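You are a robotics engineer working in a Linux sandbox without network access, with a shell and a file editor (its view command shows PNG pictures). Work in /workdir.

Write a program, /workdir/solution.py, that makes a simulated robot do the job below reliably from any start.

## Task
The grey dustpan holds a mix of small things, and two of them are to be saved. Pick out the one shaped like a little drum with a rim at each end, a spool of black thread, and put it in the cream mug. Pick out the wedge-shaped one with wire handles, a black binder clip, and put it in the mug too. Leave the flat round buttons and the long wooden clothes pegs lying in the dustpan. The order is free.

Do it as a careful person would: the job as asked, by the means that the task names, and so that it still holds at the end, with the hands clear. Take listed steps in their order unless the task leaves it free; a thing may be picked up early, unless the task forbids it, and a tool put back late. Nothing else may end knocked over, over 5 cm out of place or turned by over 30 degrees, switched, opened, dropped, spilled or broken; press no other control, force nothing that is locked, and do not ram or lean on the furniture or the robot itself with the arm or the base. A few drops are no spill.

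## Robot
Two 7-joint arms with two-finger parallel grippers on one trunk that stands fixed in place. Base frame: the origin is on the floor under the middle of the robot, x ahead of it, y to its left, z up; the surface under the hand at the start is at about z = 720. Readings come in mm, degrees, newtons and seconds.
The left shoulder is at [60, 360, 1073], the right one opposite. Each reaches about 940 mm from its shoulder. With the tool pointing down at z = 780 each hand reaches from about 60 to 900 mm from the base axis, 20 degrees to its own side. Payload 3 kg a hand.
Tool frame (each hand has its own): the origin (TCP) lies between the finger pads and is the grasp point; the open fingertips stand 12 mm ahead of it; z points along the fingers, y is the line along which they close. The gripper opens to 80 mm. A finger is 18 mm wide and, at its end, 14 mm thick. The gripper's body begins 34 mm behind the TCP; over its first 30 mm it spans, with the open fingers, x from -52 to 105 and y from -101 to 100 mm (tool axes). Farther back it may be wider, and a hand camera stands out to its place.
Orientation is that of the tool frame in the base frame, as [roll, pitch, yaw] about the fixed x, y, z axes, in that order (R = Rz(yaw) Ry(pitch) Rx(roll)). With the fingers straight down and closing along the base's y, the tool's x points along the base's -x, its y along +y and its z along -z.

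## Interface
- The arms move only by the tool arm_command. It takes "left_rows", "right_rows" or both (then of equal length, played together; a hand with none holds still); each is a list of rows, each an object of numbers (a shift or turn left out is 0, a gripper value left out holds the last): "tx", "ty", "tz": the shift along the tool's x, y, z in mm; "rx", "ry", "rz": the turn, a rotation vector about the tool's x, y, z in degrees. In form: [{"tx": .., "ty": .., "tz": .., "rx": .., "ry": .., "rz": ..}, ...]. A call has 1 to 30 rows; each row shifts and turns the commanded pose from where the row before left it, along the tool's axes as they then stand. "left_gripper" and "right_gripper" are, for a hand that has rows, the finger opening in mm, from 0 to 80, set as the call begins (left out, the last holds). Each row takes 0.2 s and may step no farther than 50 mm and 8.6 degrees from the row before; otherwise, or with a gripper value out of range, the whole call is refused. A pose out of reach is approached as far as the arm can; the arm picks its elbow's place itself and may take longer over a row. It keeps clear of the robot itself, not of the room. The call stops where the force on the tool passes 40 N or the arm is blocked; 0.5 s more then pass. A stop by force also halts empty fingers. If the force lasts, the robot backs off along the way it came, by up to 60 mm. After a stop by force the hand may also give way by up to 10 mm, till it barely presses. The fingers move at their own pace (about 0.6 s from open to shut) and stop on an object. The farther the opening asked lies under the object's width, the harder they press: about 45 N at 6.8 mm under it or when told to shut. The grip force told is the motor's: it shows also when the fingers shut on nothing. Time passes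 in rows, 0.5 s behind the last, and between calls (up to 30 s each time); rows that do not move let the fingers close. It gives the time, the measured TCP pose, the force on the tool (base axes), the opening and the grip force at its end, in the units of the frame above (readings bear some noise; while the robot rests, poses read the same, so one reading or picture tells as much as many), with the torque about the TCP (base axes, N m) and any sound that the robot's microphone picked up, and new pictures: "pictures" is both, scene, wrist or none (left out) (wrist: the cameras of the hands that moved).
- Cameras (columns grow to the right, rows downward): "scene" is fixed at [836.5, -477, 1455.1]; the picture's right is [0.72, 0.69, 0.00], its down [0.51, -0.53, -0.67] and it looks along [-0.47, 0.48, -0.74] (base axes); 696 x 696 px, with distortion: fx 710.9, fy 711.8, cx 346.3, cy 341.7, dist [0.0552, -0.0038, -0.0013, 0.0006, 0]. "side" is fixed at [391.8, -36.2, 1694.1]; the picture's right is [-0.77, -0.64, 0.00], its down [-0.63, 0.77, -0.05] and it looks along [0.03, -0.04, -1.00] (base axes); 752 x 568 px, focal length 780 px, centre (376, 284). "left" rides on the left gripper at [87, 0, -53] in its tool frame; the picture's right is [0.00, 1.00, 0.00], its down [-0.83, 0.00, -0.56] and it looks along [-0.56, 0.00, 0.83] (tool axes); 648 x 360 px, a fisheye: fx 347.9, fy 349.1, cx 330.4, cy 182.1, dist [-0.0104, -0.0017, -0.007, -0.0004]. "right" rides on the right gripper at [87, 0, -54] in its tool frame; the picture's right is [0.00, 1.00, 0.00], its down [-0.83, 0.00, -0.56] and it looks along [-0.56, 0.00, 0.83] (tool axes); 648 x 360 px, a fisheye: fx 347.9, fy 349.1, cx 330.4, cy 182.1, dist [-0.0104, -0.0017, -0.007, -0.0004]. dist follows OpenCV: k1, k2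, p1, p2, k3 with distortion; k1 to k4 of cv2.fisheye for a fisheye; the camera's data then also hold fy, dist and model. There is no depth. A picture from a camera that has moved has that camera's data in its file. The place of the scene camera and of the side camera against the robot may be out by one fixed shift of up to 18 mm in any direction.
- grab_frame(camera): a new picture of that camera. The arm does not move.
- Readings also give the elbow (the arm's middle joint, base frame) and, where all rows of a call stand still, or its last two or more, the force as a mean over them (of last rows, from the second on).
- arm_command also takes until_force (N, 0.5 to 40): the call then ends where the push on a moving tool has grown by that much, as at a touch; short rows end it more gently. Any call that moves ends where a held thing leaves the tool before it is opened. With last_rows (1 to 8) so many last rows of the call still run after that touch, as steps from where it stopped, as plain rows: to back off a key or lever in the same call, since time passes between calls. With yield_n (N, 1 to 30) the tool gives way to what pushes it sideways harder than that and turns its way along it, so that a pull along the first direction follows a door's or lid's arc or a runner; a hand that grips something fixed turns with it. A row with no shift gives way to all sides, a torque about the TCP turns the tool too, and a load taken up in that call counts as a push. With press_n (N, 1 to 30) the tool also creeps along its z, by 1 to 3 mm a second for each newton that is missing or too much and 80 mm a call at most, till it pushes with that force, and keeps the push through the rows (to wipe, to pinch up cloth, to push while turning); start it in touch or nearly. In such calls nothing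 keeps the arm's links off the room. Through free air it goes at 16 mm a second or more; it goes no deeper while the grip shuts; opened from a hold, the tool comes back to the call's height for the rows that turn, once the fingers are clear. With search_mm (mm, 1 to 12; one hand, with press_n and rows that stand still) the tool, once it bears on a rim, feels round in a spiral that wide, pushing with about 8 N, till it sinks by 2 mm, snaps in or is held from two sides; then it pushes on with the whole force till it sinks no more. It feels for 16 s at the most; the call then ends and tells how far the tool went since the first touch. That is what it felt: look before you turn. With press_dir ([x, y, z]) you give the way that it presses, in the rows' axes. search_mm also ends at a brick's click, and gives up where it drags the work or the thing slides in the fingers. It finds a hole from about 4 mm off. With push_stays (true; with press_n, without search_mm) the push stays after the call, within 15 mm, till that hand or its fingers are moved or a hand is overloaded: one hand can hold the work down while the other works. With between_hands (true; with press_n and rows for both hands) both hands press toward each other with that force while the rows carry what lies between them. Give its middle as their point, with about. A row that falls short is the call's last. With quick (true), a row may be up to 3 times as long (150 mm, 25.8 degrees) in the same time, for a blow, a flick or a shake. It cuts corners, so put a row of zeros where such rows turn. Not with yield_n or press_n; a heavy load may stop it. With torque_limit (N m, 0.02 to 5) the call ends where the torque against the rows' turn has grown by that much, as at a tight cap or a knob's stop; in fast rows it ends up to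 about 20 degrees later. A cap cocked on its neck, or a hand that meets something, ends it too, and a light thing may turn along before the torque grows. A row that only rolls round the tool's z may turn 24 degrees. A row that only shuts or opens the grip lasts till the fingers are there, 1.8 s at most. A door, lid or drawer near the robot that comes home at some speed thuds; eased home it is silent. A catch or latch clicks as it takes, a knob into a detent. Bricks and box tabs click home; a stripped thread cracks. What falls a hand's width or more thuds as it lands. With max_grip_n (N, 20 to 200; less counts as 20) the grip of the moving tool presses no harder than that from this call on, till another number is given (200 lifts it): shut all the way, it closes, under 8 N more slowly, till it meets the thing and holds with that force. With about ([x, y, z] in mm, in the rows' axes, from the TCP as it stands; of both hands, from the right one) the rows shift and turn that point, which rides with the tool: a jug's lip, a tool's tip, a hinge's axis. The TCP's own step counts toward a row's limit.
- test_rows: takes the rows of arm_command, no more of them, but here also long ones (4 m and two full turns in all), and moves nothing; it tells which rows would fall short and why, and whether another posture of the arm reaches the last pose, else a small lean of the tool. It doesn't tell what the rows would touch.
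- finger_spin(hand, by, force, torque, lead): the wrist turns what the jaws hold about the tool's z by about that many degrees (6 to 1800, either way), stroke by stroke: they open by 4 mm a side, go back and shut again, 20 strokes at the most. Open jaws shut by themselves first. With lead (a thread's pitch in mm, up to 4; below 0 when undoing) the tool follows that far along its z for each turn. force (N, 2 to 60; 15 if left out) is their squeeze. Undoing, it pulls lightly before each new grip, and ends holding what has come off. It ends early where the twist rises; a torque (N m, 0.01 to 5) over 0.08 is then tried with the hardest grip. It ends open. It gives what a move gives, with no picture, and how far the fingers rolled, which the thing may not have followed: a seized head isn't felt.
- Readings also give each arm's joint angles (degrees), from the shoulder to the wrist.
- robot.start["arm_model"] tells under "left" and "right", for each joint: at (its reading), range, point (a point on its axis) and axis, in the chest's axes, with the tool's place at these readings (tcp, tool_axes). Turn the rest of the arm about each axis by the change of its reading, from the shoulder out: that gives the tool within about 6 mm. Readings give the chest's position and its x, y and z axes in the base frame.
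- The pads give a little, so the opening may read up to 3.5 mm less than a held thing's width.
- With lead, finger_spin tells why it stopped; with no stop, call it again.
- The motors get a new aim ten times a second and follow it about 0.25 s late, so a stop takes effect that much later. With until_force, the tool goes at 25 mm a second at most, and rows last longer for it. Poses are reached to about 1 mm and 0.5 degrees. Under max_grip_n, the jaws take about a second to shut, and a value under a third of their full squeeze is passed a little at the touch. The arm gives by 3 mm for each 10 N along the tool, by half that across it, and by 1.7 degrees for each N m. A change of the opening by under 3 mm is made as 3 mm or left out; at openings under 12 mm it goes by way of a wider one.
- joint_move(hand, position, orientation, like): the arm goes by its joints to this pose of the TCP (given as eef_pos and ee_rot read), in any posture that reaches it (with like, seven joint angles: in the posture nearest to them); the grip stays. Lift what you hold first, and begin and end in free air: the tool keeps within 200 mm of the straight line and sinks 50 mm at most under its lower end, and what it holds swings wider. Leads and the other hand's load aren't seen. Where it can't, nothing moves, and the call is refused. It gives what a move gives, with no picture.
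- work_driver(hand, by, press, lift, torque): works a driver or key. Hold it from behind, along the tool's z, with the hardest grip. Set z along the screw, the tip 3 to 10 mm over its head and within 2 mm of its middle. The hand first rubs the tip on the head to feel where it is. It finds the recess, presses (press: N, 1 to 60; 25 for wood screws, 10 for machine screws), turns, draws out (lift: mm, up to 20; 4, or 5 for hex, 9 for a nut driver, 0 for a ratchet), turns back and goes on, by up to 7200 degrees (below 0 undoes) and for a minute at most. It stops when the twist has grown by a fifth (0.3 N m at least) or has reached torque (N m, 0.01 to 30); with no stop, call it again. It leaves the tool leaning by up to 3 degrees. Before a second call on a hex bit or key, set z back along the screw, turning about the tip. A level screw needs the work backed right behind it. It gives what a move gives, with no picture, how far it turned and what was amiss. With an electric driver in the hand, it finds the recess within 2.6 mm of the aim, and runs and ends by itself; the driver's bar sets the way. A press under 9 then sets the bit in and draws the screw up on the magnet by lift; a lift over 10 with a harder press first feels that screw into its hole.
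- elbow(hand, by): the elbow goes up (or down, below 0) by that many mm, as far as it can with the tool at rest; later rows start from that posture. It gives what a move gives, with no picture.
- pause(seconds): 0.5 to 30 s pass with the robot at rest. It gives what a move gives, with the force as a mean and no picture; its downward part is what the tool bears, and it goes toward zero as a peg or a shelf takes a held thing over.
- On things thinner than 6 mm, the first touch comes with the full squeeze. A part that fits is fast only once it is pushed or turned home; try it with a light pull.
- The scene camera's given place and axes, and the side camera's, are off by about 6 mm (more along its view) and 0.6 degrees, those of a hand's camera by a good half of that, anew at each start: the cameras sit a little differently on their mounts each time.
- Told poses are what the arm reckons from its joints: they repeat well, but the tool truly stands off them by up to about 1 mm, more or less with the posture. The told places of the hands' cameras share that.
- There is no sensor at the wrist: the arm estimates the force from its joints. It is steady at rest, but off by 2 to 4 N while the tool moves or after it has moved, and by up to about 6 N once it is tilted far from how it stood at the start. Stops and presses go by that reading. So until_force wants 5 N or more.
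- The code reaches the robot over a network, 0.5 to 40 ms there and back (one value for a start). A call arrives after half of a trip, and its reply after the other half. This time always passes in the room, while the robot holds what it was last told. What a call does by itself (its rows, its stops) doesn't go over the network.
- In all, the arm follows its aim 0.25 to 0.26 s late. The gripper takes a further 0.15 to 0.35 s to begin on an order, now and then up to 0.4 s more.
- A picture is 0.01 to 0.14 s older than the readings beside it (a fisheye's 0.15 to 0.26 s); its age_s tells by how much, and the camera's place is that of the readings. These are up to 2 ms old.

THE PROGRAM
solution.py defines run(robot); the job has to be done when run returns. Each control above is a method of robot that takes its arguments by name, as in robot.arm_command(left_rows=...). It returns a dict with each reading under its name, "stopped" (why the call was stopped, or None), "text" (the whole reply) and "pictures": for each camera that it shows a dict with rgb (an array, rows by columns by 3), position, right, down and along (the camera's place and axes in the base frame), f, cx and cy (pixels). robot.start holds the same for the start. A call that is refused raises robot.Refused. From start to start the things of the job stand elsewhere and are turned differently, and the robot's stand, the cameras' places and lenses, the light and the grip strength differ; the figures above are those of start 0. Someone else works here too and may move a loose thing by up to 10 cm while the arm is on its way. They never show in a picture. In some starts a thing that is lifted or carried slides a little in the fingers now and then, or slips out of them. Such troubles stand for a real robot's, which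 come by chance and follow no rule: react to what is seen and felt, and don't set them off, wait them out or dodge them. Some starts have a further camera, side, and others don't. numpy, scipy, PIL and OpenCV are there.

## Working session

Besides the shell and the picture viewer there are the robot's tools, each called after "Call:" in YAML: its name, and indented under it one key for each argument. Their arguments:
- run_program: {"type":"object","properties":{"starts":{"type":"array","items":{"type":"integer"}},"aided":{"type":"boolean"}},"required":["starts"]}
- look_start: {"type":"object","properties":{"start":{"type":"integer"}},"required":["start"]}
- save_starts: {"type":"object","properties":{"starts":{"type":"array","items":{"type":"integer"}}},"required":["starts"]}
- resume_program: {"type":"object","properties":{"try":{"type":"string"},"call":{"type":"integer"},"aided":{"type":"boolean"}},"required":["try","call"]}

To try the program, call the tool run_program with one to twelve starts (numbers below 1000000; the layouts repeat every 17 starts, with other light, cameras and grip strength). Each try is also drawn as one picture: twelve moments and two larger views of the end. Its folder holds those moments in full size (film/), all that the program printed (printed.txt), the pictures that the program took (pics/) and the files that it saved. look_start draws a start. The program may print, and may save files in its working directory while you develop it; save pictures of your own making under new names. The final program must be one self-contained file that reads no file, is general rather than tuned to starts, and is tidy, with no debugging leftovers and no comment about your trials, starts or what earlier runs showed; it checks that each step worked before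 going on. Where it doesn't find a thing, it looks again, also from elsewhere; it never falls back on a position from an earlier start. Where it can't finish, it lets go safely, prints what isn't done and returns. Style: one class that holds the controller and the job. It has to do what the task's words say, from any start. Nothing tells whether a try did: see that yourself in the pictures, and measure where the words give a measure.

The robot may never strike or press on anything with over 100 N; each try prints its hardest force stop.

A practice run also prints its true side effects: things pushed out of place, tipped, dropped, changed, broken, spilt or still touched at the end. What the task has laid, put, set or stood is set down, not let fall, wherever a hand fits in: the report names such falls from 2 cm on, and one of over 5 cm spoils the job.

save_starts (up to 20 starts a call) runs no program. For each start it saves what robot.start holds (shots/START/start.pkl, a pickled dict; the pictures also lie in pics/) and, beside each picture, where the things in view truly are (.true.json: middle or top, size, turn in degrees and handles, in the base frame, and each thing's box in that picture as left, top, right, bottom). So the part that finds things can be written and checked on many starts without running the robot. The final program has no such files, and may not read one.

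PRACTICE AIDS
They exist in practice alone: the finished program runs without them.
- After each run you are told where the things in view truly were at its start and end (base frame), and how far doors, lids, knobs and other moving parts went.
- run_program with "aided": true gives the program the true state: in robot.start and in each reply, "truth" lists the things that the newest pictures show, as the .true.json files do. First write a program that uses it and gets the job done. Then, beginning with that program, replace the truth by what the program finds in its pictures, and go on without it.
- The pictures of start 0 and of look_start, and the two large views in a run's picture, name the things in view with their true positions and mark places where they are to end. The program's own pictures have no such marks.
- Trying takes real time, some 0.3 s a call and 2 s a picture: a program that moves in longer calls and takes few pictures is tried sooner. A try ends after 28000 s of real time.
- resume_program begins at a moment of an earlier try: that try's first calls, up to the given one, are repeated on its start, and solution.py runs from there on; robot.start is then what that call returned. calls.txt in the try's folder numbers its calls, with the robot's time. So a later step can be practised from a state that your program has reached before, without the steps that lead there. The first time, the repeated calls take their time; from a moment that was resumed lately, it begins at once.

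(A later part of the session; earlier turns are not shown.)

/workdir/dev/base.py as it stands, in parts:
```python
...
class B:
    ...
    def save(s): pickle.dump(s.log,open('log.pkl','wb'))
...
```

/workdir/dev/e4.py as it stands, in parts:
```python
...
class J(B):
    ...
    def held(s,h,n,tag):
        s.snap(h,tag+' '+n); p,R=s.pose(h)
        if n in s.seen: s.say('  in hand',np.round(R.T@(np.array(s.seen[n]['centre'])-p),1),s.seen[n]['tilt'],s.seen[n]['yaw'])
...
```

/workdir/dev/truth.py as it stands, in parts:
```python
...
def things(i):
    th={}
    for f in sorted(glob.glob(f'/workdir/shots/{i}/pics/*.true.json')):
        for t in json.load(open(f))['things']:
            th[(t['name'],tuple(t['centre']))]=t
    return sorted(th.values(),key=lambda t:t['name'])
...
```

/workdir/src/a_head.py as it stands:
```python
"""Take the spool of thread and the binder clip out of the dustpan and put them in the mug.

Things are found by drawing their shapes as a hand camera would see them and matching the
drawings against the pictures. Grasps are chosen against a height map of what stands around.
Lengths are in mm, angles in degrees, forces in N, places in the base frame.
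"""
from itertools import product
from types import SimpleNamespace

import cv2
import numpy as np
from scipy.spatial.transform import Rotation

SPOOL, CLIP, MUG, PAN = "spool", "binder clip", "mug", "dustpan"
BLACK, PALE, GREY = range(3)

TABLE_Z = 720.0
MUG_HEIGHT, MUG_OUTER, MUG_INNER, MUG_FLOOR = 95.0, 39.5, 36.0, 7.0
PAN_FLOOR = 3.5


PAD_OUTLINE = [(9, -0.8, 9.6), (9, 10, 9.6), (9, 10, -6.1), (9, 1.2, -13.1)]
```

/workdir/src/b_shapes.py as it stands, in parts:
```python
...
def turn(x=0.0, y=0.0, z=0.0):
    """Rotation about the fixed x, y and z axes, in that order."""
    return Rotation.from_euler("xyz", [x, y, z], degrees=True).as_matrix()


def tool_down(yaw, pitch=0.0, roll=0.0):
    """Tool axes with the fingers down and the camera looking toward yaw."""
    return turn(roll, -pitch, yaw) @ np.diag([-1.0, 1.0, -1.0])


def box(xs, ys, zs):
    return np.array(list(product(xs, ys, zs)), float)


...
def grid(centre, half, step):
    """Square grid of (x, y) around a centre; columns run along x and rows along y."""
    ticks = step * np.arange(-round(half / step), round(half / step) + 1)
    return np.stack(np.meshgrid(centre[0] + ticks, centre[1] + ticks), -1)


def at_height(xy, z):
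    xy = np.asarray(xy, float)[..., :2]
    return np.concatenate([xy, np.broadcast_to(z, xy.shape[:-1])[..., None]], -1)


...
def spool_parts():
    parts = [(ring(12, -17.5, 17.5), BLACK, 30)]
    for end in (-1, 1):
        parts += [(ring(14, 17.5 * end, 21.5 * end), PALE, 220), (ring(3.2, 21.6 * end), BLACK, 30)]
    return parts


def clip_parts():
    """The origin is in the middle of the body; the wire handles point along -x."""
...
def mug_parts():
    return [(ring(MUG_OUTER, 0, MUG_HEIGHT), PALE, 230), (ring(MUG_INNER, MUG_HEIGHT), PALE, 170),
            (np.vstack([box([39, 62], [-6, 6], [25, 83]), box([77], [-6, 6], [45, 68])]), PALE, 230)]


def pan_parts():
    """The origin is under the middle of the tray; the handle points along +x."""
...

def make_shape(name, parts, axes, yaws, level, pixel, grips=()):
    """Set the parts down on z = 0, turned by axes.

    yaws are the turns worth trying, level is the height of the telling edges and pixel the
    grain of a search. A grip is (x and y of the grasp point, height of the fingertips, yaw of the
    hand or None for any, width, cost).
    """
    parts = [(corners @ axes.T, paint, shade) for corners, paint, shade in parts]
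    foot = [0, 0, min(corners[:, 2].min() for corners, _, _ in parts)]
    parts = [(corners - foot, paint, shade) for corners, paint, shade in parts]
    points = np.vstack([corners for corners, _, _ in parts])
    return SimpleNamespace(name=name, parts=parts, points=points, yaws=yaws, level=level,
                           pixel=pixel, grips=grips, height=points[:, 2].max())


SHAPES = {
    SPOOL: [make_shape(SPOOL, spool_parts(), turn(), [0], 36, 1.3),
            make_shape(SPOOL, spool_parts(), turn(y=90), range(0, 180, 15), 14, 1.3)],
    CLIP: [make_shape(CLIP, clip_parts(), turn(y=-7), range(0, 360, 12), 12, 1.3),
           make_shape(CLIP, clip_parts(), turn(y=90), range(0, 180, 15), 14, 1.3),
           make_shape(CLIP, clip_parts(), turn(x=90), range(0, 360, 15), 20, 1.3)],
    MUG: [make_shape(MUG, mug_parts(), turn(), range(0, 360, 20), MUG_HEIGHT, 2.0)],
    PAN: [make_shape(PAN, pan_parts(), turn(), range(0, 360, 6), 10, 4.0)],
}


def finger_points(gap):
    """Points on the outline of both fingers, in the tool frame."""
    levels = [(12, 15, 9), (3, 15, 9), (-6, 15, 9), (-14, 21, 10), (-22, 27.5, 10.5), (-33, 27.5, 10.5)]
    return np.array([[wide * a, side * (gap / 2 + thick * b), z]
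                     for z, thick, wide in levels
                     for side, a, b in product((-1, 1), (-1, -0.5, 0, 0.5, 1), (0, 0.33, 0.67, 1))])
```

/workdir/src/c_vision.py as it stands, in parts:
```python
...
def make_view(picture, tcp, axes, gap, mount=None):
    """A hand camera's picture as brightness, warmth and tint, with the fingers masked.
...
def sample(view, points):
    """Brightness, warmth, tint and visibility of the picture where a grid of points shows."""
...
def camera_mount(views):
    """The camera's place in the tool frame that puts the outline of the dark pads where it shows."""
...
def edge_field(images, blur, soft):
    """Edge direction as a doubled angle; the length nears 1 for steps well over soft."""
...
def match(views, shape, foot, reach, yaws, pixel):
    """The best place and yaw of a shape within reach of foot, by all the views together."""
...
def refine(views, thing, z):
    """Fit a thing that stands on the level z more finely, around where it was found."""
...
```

View /workdir/dev/m.png

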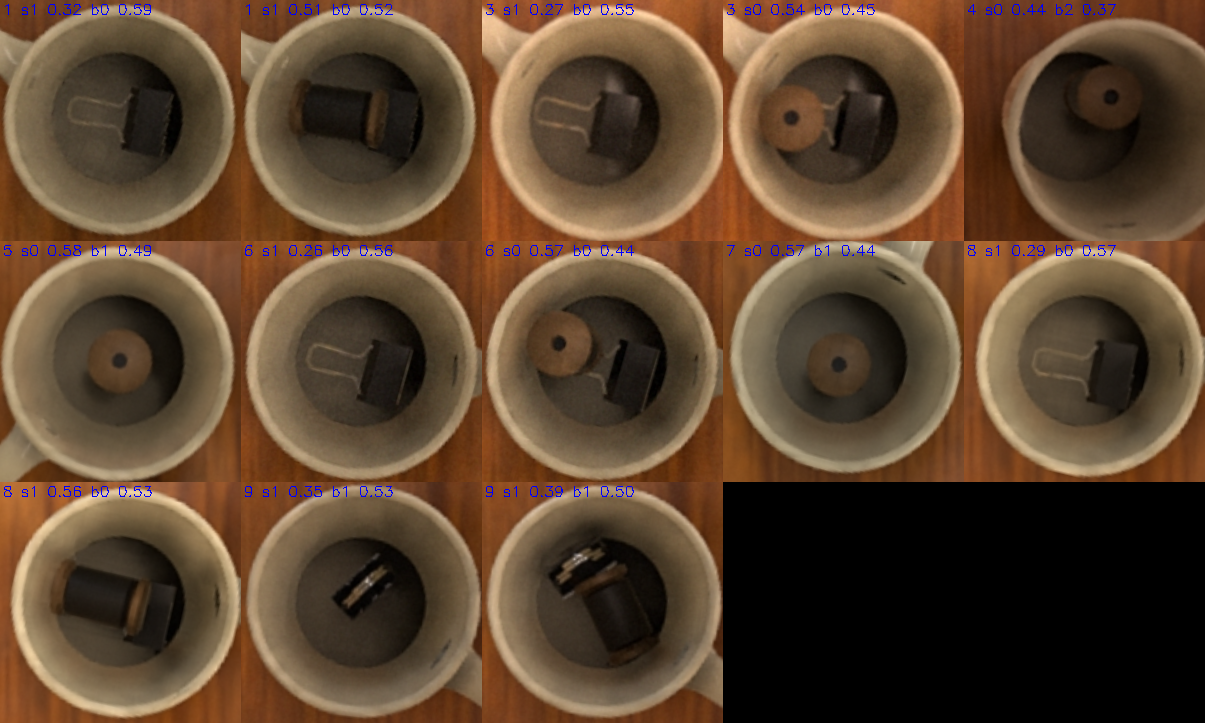

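```bash
cd /workdir && python3 - <<'E'
open('src/a_head.py','w').write('''"""Take the spool of thread and the binder clip out of the dustpan and put them in the mug.

Things are found by drawing their shapes as a hand camera would see them and matching the
drawings against the pictures. Grasps are chosen against a height map of what stands around.
Lengths are in mm, angles in degrees, forces in N, places in the base frame.
"""
from itertools import product
from types import SimpleNamespace

import cv2
import numpy as np
from scipy.spatial.transform import Rotation

SPOOL, CLIP, MUG, PAN = "spool", "binder clip", "mug", "dustpan"
BLACK, PALE, GREY = range(3)

TABLE_Z = 720.0
MUG_HEIGHT, MUG_OUTER, MUG_INNER, MUG_FLOOR = 95.0, 39.5, 36.0, 7.0
PAN_FLOOR, PAN_WALL, PEG_HEIGHT = 3.5, 48.0, 12.0

SIDE = {"left": 1, "right": -1}
SHOULDER = np.array([60.0, 360.0, 1073.0])
WRIST_BACK, WRIST_ASIDE, ARM_REACH, WRIST_SWING = 207.0, 88.0, 700.0, 145.0
PARK = np.array([430.0, 470.0, 1050.0])
# The dark pad's edge that faces the hand camera, in the tool frame, with the fingers shut.
PAD_OUTLINE = [(9, -0.8, 9.6), (9, 10, 9.6), (9, 10, -6.1), (9, 1.2, -13.1)]

CARRY_Z = TABLE_Z + MUG_HEIGHT + 70
GRIP_FORCE, TOUCH_FORCE = 40, 7
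ATTEMPTS = 10
MAP_STEP = 2.0
LEAST_SCORE = {SPOOL: 0.42, CLIP: 0.36, MUG: 0.42, PAN: 0.5}
SEARCH_REACH = {SPOOL: 55, CLIP: 55, MUG: 85, PAN: 170}
VIEW_HALF = 165
SEARCH_SPOTS = [(x, y) for x in (620, 340, 880) for y in (140, -140, 420, -420)]
''')
s=open('src/b_shapes.py').read()
a=s.index('def make_shape'); b=s.index('def finger_points')
s=s[:a]+'''def make_shape(name, parts, axes, yaws, level, pixel, grips=()):
    """Set the parts down on z = 0, turned by axes.

    yaws are the turns worth trying, level is the height of the telling edges and pixel the
    grain of a search. A grip is (x of the grasp point, height of the fingertips, yaws of the
    hand, width, cost), all against the shape as it rests.
    """
    parts = [(corners @ axes.T, paint, shade) for corners, paint, shade in parts]
    foot = [0, 0, min(corners[:, 2].min() for corners, _, _ in parts)]
    parts = [(corners - foot, paint, shade) for corners, paint, shade in parts]
    points = np.vstack([corners for corners, _, _ in parts])
    return SimpleNamespace(name=name, parts=parts, points=points, yaws=yaws, level=level,
                           pixel=pixel, grips=grips, height=points[:, 2].max())


ALONG, ACROSS, ANY = (0, 180), (90, 270), range(0, 360, 15)
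SHAPES = {
    SPOOL: [make_shape(SPOOL, spool_parts(), turn(), [0], 36, 1.3,
                       [(0, 21, ANY, 28, 0), (0, 28, ANY, 28, 3)]),
            make_shape(SPOOL, spool_parts(), turn(y=90), range(0, 180, 15), 14, 1.3,
                       [(0, 3, ALONG, 24, 0), (0, 3, ACROSS, 43, 4)])],
    CLIP: [make_shape(CLIP, clip_parts(), turn(y=-7), range(0, 360, 12), 12, 1.3,
                      [(1, 2.5, ALONG, 32, 0), (7, 2.5, ALONG, 32, 2), (-4, 2.5, ALONG, 32, 2),
                       (-26, 1.5, ALONG, 13, 6)]),
           make_shape(CLIP, clip_parts(), turn(y=-90), range(0, 180, 15), 14, 1.3,
                      [(0, 9, ALONG, 32, 0), (0, 28, ALONG, 13, 4)]),
           make_shape(CLIP, clip_parts(), turn(x=90), range(0, 360, 15), 20, 1.3,
                      [(2, 10, ALONG, 15, 0), (2, 18, ALONG, 15, 2)])],
    MUG: [make_shape(MUG, mug_parts(), turn(), range(0, 360, 20), MUG_HEIGHT, 2.0)],
    PAN: [make_shape(PAN, pan_parts(), turn(), range(0, 360, 6), 10, 4.0)],
}


def placed(thing, points):
    """Points given against a thing's shape, in the base frame."""
    return thing.foot + points @ turn(z=thing.yaw).T


def altered(item, **changes):
    return SimpleNamespace(**{**vars(item), **changes})


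def distance(a, b):
    return float(np.hypot(a[0] - b[0], a[1] - b[1]))


# ---------------------------------------------------------------- the arms

'''+s[b:]+'''

def hand_points(gap):
    """Points on the fingers and on the underside of the gripper's body and camera."""
    across = np.linspace(-101, 101, 35)
    return np.vstack([finger_points(gap), box(np.linspace(-22, 22, 9), across, [-34]),
                      box(np.linspace(-52, 52, 19), across, [-43]),
                      box(np.linspace(57, 105, 9), np.linspace(-35, 35, 13), [-38])])


def shoulder(hand):
    return SHOULDER * [1, SIDE[hand], 1]


def heading(hand, point):
    x, y = np.asarray(point)[:2] - shoulder(hand)[:2]
    return np.degrees(np.arctan2(y, x))


def wrist_yaw(hand, point, yaw):
    """The yaw, give or take full turns, nearest the middle of the wrist's range, and how far off it is."""
    middle = heading(hand, point) - 45 * SIDE[hand]
    off = (yaw - middle + 180) % 360 - 180
    return middle + off, abs(off)


def stretch(hand, tcp, yaw=0.0, pitch=0.0):
    """How far the wrist is from the shoulder with the tool at this pose."""
    fingers = tool_down(yaw, pitch)[:, 2]
    arm = tcp - WRIST_BACK * fingers - shoulder(hand)
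    along = arm @ fingers
    return np.hypot(along, np.linalg.norm(arm - along * fingers) - WRIST_ASIDE)


def reaches(hand, tcp, yaw, pitch=0.0):
    return stretch(hand, tcp, yaw, pitch) < ARM_REACH and wrist_yaw(hand, tcp, yaw)[1] < WRIST_SWING


def drawn_in(hand, tcp, yaw, pitch=0.0):
    """The place, moved toward the shoulder as far as is needed to reach it."""
    inward = turn(z=heading(hand, tcp)) @ [-10, 0, 0]
    for _ in range(50):
        if stretch(hand, tcp, yaw, pitch) < ARM_REACH:
            break
        tcp = tcp + inward
    return tcp


def viewing_place(mount, target, away, yaw, pitch):
    """Where the tool has to be for its camera to aim at the target from that far away."""
    return target - tool_down(yaw, pitch) @ (mount + away * np.array([-0.56, 0, 0.83]))
'''
open('src/b_shapes.py','w').write(s)

s=open('src/c_vision.py').read()
s+='''

def scan(views, name, centre, half, pan):
    """The best fit of a thing, however it rests, in each tile of a square; the best first."""
    reach, fits = min(half, SEARCH_REACH[name]), []
    count = int(np.ceil(half / reach))
    for offset in product(reach * np.arange(1 - count, count, 2), repeat=2):
        middle = np.asarray(centre[:2]) + offset
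        foot = at_height(middle, ground(pan, middle) if name in (SPOOL, CLIP) else TABLE_Z)
        fits += [match(views, shape, foot, reach, shape.yaws, shape.pixel) for shape in SHAPES[name]]
    return sorted(fits, key=lambda fit: -fit.score)


def identify(views, name, centre, half, things):
    """The thing as the views show it within half of the centre, or None."""
    pan, mug = things.get(PAN), things.get(MUG)
    if name in (PAN, MUG):
        fit = refine(views, scan(views, name, centre, half, pan)[0], TABLE_Z)
        return fit if fit.score > LEAST_SCORE[name] else None
    fits = [fit for fit in scan(views, name, centre, half, pan)
            if mug is None or distance(fit.foot, mug.foot) > MUG_OUTER + 3]
    fits = [refine(views, fit, ground(pan, fit.foot)) for fit in fits[:5]]
    for fit in sorted(fits, key=lambda fit: -fit.score):
        if fit.score < LEAST_SCORE[name]:
            break
        rival = scan(views, SPOOL if name == CLIP else CLIP, fit.foot, 12, pan)[0]
        if refine(views, rival, fit.foot[2]).score < fit.score:
            return fit
    return None


def mug_content(view, mug):
    """Areas of wood colour and of sharp detail that show on the mug's floor."""
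    cells, z = grid(mug.foot, MUG_OUTER, 1.0), TABLE_Z + MUG_FLOOR + 12
    bright, warmth, _, seen = sample(view, at_height(cells, z))
    at_rim = cells + (view.eye[:2] - cells) * (TABLE_Z + MUG_HEIGHT - z) / (view.eye[2] - z)
    radius = np.linalg.norm(cells - mug.foot[:2], axis=-1)
    inside = seen & (np.linalg.norm(at_rim - mug.foot[:2], axis=-1) < MUG_INNER - 4)
    if not inside.any():
        return 0, 0
    wood = inside & (warmth > np.percentile(warmth[inside], 40) + 0.22)
    detail = inside & (radius < MUG_INNER - 9) & (np.hypot(*edge_field([bright], 0.8, 0.25).T).T > 0.5)
    return int(wood.sum()), int(detail.sum())


# ---------------------------------------------------------------- height maps

def pan_heights(pan, xy):
    """The dustpan's height over the table at these places, and where its tray lies."""
    x, y = np.moveaxis((xy - pan.foot[:2]) @ turn(z=pan.yaw)[:2, :2], -1, 0)
    tray = (x > -108) & (x < 110) & (np.abs(y) < 124)
    heights = np.select(
        [tray & (x > 94), tray & (np.abs(y) > 118), tray, (x >= 110) & (x < 237) & (np.abs(y) < 15)],
        [PAN_WALL, np.interp(x, [-98, 55], [PAN_FLOOR, PAN_WALL]),
         np.interp(x, [-108, -62], [0, PAN_FLOOR]), np.interp(x, [110, 237], [54, 66])])
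    return heights, tray


def ground(pan, place):
    """The level that a small thing stands on at this place."""
    heights, tray = pan_heights(pan, np.asarray(place)[:2]) if pan else (0, False)
    return TABLE_Z + (min(float(heights), PAN_FLOOR) if tray else 0)


def footprint(cells, outlines):
    """The cells that the convex outlines cover."""
    mask = np.zeros(cells.shape[:2], np.uint8)
    for outline in outlines:
        corners = np.rint(16 * (outline[:, :2] - cells[0, 0]) / MAP_STEP).astype(np.int32)
        cv2.fillConvexPoly(mask, cv2.convexHull(corners), 1, cv2.LINE_8, 4)
    return mask


def clutter_votes(view, cells, tray, things):
    """Where the view shows something over the ground (1), bare ground (-9) or neither (0)."""
    z = TABLE_Z + 2
    bright, warmth, tint, seen = sample(view, at_height(cells, z))
    other = warmth < 0.85
    if (tray & seen).any():
        coloured = np.hypot(warmth - np.median(warmth[tray & seen]),
                            2 * (tint - np.median(tint[tray & seen]))) > 0.2
        dark = cv2.morphologyEx(bright, cv2.MORPH_BLACKHAT, np.ones((15, 15))) > 0.45
        other = np.where(tray, coloured | dark, other)
    outlines = []
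    for thing in things:
        for corners, _, _ in thing.shape.parts:
            if thing.shape.name != PAN or corners[:, 2].max() > PAN_FLOOR:
                rays = placed(thing, corners) - view.eye
                outlines.append(view.eye + rays * (z - view.eye[2]) / rays[:, 2:])
    hidden = footprint(cells, outlines) | cv2.morphologyEx(np.uint8(tray), cv2.MORPH_GRADIENT, np.ones((2, 2)))
    return np.float32(np.where(other, 1, -9) * (seen & (cv2.dilate(hidden, np.ones((4, 4))) == 0)))


def height_map(views, centre, things, target):
    """How high everything but the target stands around the centre: known shapes, the rest carved out."""
    cells = grid(centre, 240, MAP_STEP)
    heights, tray = pan_heights(things[PAN], cells)
    levels = np.array([2, PEG_HEIGHT, 25, 40, 55, 70, 85])
    votes = np.zeros((len(levels), *tray.shape), np.float32)
    for view in views:
        shown = clutter_votes(view, cells, tray, things.values())
        nadir = (view.eye[:2] - cells[0, 0]) / MAP_STEP
        for total, level in zip(votes, levels):
            scale = 1 - (level - levels[0]) / (view.eye[2] - TABLE_Z)
            total += cv2.warpAffine(shown, np.column_stack([scale * np.eye(2), (1 - scale) * nadir]),
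                                    tray.shape, flags=cv2.INTER_NEAREST)
    filled = np.cumprod(votes >= np.where(levels > PEG_HEIGHT, 2, 1)[:, None, None], axis=0).sum(0)
    clutter = cv2.morphologyEx(np.float32(np.r_[0, levels[1:], MUG_HEIGHT][filled]), cv2.MORPH_OPEN,
                               np.ones((3, 3)))
    heights = np.maximum(heights, np.where(tray, (clutter > 0) * (PAN_FLOOR + PEG_HEIGHT), clutter))
    for name, thing in things.items():
        if name not in (PAN, target):
            for corners, _, _ in thing.shape.parts:
                part = placed(thing, corners)
                heights = np.maximum(heights, footprint(cells, [part]) * (part[:, 2].max() - TABLE_Z))
    layers = [cv2.dilate(np.float32(TABLE_Z + heights), cv2.getStructuringElement(cv2.MORPH_ELLIPSE, (k, k)))
              for k in (1, 3, 5, 7)]
    return SimpleNamespace(cells=cells, layers=np.array(layers))


def collisions(terrain, points):
    """How many of the points lie under the map, with it widened by none, one, two and three cells."""
    index = np.rint((points[:, :2] - terrain.cells[0, 0]) / MAP_STEP).astype(int)
    u, v = np.clip(index, 0, len(terrain.cells) - 1).T
    return (terrain.layers[:, v, u] > points[:, 2]).sum(1)


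def crowding(terrain, points):
    """A cost for how near the points come to anything; infinite within one cell."""
    return [0, 1.5, 7, np.inf, np.inf][np.count_nonzero(collisions(terrain, points))]


def choose_grasp(hand, thing, terrain):
    """The best way for the hand to take the thing from above, or None."""
    grasps = []
    for (x, tips, yaws, width, cost), spare in product(thing.shape.grips, (7, 4)):
        points = np.vstack([hand_points(width + 2 * spare), finger_points(width + 4)])
        for yaw, pitch in product(yaws, (0, 12, -12, 24, -24)):
            point = placed(thing, np.array([x, 0, tips]))
            yaw, swing = wrist_yaw(hand, point, thing.yaw + yaw)
            offsets = points @ tool_down(yaw, pitch).T
            tcp = point - [0, 0, offsets[:, 2].min()]
            if reaches(hand, tcp, yaw, pitch):
                awkward = 0.15 * abs(pitch) + 0.005 * (swing + abs(yaw - heading(hand, tcp)))
                grasps.append(SimpleNamespace(
                    hand=hand, tcp=tcp, yaw=yaw, pitch=pitch, width=width, opening=width + 2 * spare,
                    cost=cost + awkward + (7 - spare) + crowding(terrain, tcp + offsets)))
    return min((g for g in grasps if g.cost < np.inf), key=lambda g: g.cost, default=None)


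def choose_drag(hand, thing, terrain):
    """The best way to slide a hemmed-in thing by its top to where it can be grasped, or None."""
    body, fingers = placed(thing, thing.shape.points) + [0, 0, 2], hand_points(0)
    top = thing.foot + [0, 0, thing.shape.height]
    drags, touching = [], collisions(terrain, body)[0]
    for way, length in product(range(0, 360, 20), (15, 30, 45)):
        direction = turn(z=way)[:, 0]
        path = np.linspace(0, length, 6)[:, None] * direction
        if any(collisions(terrain, body + shift)[0] > touching for shift in path):
            continue
        grasp = choose_grasp(hand, altered(thing, foot=thing.foot + path[-1]), terrain)
        for yaw, pitch, ahead in product(range(0, 360, 45), (0, 20, -20), (0, 6)) if grasp else ():
            yaw = wrist_yaw(hand, top, thing.yaw + yaw)[0]
            offsets = fingers @ tool_down(yaw, pitch).T
            tcp = top + ahead * direction - offsets[offsets[:, 2] < offsets[:, 2].min() + 1].mean(0)
            if all(reaches(hand, tcp + shift, yaw, pitch) for shift in (path[0], path[-1])):
                cost = max(crowding(terrain, tcp + offsets + shift) for shift in path[::2])
                drags.append(SimpleNamespace(
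                    tcp=tcp, yaw=yaw, pitch=pitch, shift=path[-1],
                    cost=cost + grasp.cost + 0.1 * length + 0.1 * abs(pitch) + 0.2 * ahead))
    return min((d for d in drags if d.cost < np.inf), key=lambda d: d.cost, default=None)


def free_spot(terrain, near, hands):
    """A place near the given one, within reach of the hands, with room for a thing and a hand."""
    heights = terrain.layers[0] - TABLE_Z
    room = np.minimum(*(cv2.distanceTransform(np.uint8(heights < limit), cv2.DIST_L2, 3) * MAP_STEP / wanted
                        for limit, wanted in ((PAN_FLOOR + 1, 70), (40, 140))))
    spots = [(min(room[v, u], 1) - 0.0005 * distance(terrain.cells[v, u], near), *terrain.cells[v, u])
             for v, u in product(range(45, len(room) - 45, 5), repeat=2)
             if all(stretch(hand, at_height(terrain.cells[v, u], TABLE_Z)) < ARM_REACH - 30 for hand in hands)]
    return np.array(max(spots)[1:]) if spots else None
'''
open('src/c_vision.py','w').write(s)
E
cat > src/d_job.py <<'E'
# ---------------------------------------------------------------- the job

class Job:
    """Drives the robot and does the job. A step that doesn't work out raises RuntimeError."""

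    def __init__(self, robot):
        self.robot, self.state = robot, robot.start
        self.mounts = {}
        self.things = {}
        self.held = None

    def run(self):
        undone = [CLIP, SPOOL]
        try:
            self.survey()
            for name in (CLIP, SPOOL):
                if self.save(name):
                    undone.remove(name)
        except (RuntimeError, self.robot.Refused) as why:
            print(f"Stopping: {why}.")
        self.withdraw()
        for name in undone:
            print(f"Not done: the {name} has not been seen in the mug.")
        if not undone:
            print("The spool and the binder clip are in the mug.")

    # ------------------------------------------------------------ moving

    def pose(self, hand):
        return np.array(self.state[f"{hand}_eef_pos"], float), turn(*self.state[f"{hand}_ee_rot"])

    def angles(self, hand):
        """The hand's yaw, pitch and roll as tool_down takes them."""
        tcp, axes = self.pose(hand)
        roll, pitch, yaw = Rotation.from_matrix(axes @ tool_down(0)).as_euler("xyz", degrees=True)
        return np.array([wrist_yaw(hand, tcp, yaw)[0], -pitch, roll])

    def gap(self, hand):
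        return self.state[f"{hand}_finger_gap"]

    def command(self, hand, rows, opening=None, **options):
        if opening is not None:
            options[f"{hand}_gripper"] = float(opening)
        self.state = self.robot.arm_command(**{f"{hand}_rows": rows}, **options)
        if self.held and self.gap(self.held.hand) < 4:
            name = self.held.thing.shape.name
            self.things[name].foot = at_height(self.pose(self.held.hand)[0], TABLE_Z)
            self.held = None
            raise RuntimeError(f"the {name} slipped out of the fingers")

    def move(self, hand, tcp, yaw=None, pitch=0.0, step=40.0, **options):
        """Go straight to a pose, or to a place without turning; tell whether the way was free."""
        place, axes = self.pose(hand)
        first = self.angles(hand)
        last = first if yaw is None else np.array([wrist_yaw(hand, tcp, yaw)[0], pitch, 0.0])
        count = int(max(np.linalg.norm(tcp - place) / step, np.abs(last - first).sum() / 8)) + 1
        shift, rows = (tcp - place) / count, []
        for angles in np.linspace(first, last, count + 1)[1:]:
            twist = Rotation.from_matrix(axes.T @ tool_down(*angles)).as_rotvec(degrees=True)
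            rows.append(dict(zip(("tx", "ty", "tz", "rx", "ry", "rz"), map(float, [*(shift @ axes), *twist]))))
            axes = tool_down(*angles)
        rows += [{}] * 3
        for start in range(0, len(rows), 30):
            self.command(hand, rows[start:start + 30], **options)
            if self.state["stopped"]:
                return False
        return True

    def rise(self, hand):
        tcp, _ = self.pose(hand)
        if tcp[2] < CARRY_Z - 3:
            self.move(hand, at_height(tcp, CARRY_Z), step=20)

    def travel(self, hand, tcp, yaw, pitch=0.0, **options):
        """Go to a pose by a way above everything, with the other hand out of the way."""
        for other in SIDE:
            if other != hand and np.linalg.norm(self.pose(other)[0] - PARK * [1, SIDE[other], 1]) > 20:
                self.park(other)
        self.rise(hand)
        if not self.move(hand, tcp, yaw, pitch, step=30 if self.held else 45, **options):
            raise RuntimeError(f"the {hand} arm was stopped: {self.state['stopped']}")

    def lower(self, hand, tcp, yaw=None, pitch=0.0):
        """Come down gently, stopping at a touch; tell how far short that leaves the hand."""
        free = self.move(hand, tcp, yaw, pitch, step=5, until_force=TOUCH_FORCE)
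        short = np.linalg.norm(self.pose(hand)[0] - tcp)
        if not free:
            self.move(hand, self.pose(hand)[0] + [0, 0, 2])
        return short

    def park(self, hand):
        self.rise(hand)
        self.move(hand, PARK * [1, SIDE[hand], 1], 0.0)

    def let_go(self, hand):
        opening = self.gap(hand) + 7
        self.held = None
        self.command(hand, [{}] * 6, opening)
        if self.gap(hand) < opening - 3:
            self.command(hand, [{}] * 6, opening + 4)

    def withdraw(self):
        """Set down what is still held and take both hands out of the way."""
        try:
            if self.held:
                self.set_down([self.held.hand])
        except (RuntimeError, self.robot.Refused) as why:
            print(f"While letting go: {why}.")
            if self.held:
                hand = self.held.hand
                self.lower(hand, at_height(self.pose(hand)[0], TABLE_Z))
                self.let_go(hand)
        for hand in SIDE:
            self.park(hand)

    # ------------------------------------------------------------ looking

    def look(self, hand):
        picture = self.robot.grab_frame(camera=hand)["pictures"][hand]
        return make_view(picture, *self.pose(hand), self.gap(hand), self.mounts.get(hand))

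    def mount(self, hand):
        """The camera's true place on the hand, found once from where the finger pads show."""
        if hand not in self.mounts:
            for yaw in (0, 40, -40):
                self.travel(hand, np.array([560, 140 * SIDE[hand], 980]), yaw, opening=80)
                mount = camera_mount([self.look(hand)])
                if mount is not None:
                    self.mounts[hand] = mount
                    break
            else:
                raise RuntimeError(f"the {hand} camera doesn't show the fingers")
        return self.mounts[hand]

    def overview(self, hand, spot):
        """Two slanting views of the table around the spot."""
        views, mount = [], self.mount(hand)
        for swing in (45, -45):
            yaw = heading(hand, spot) + swing * SIDE[hand]
            poses = [(viewing_place(mount, at_height(spot, TABLE_Z), 340, yaw, pitch), yaw, pitch)
                     for pitch in (-14, -7, 0)]
            tcp, yaw, pitch = next((pose for pose in poses if reaches(hand, *pose)), poses[-1])
            self.travel(hand, drawn_in(hand, tcp, yaw, pitch), yaw, pitch)
            views.append(self.look(hand))
        return views

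    def close_views(self, hand, spot):
        """Three views of the spot from around it, with the hand upright above it."""
        views = []
        for swing in (-90, 0, 90):
            yaw = heading(hand, spot) + swing * SIDE[hand]
            self.travel(hand, drawn_in(hand, at_height(spot, CARRY_Z), yaw), yaw)
            views.append(self.look(hand))
        return views

    def notice(self, views, name, spot, half=VIEW_HALF):
        """Look for the thing in the views, and keep where it is."""
        thing = identify(views, name, spot, half, self.things)
        if thing:
            self.things[name] = thing
        return thing

    def hand_for(self, spot):
        return self.held.hand if self.held else min(SIDE, key=lambda hand: distance(shoulder(hand), spot))

    def search(self, name, spots):
        """Look at one spot after another till the thing shows."""
        for spot in spots:
            views = self.overview(self.hand_for(spot), spot)
            for other in (PAN, MUG, SPOOL, CLIP):
                known = self.things.get(other)
                if (other != name and known and distance(known.foot, spot) < VIEW_HALF + 60
                        and not (self.held and self.held.thing.shape.name == other)):
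                    self.notice(views, other, known.foot, 110 if other in (PAN, MUG) else 55)
            if self.notice(views, name, spot):
                return self.things[name]
        return None

    def search_everywhere(self, name, near):
        thing = self.search(name, sorted(SEARCH_SPOTS, key=lambda spot: distance(spot, near)))
        if not thing:
            raise LookupError(f"the {name} is nowhere to be seen")
        return thing
E
```

```text
(no output)
```

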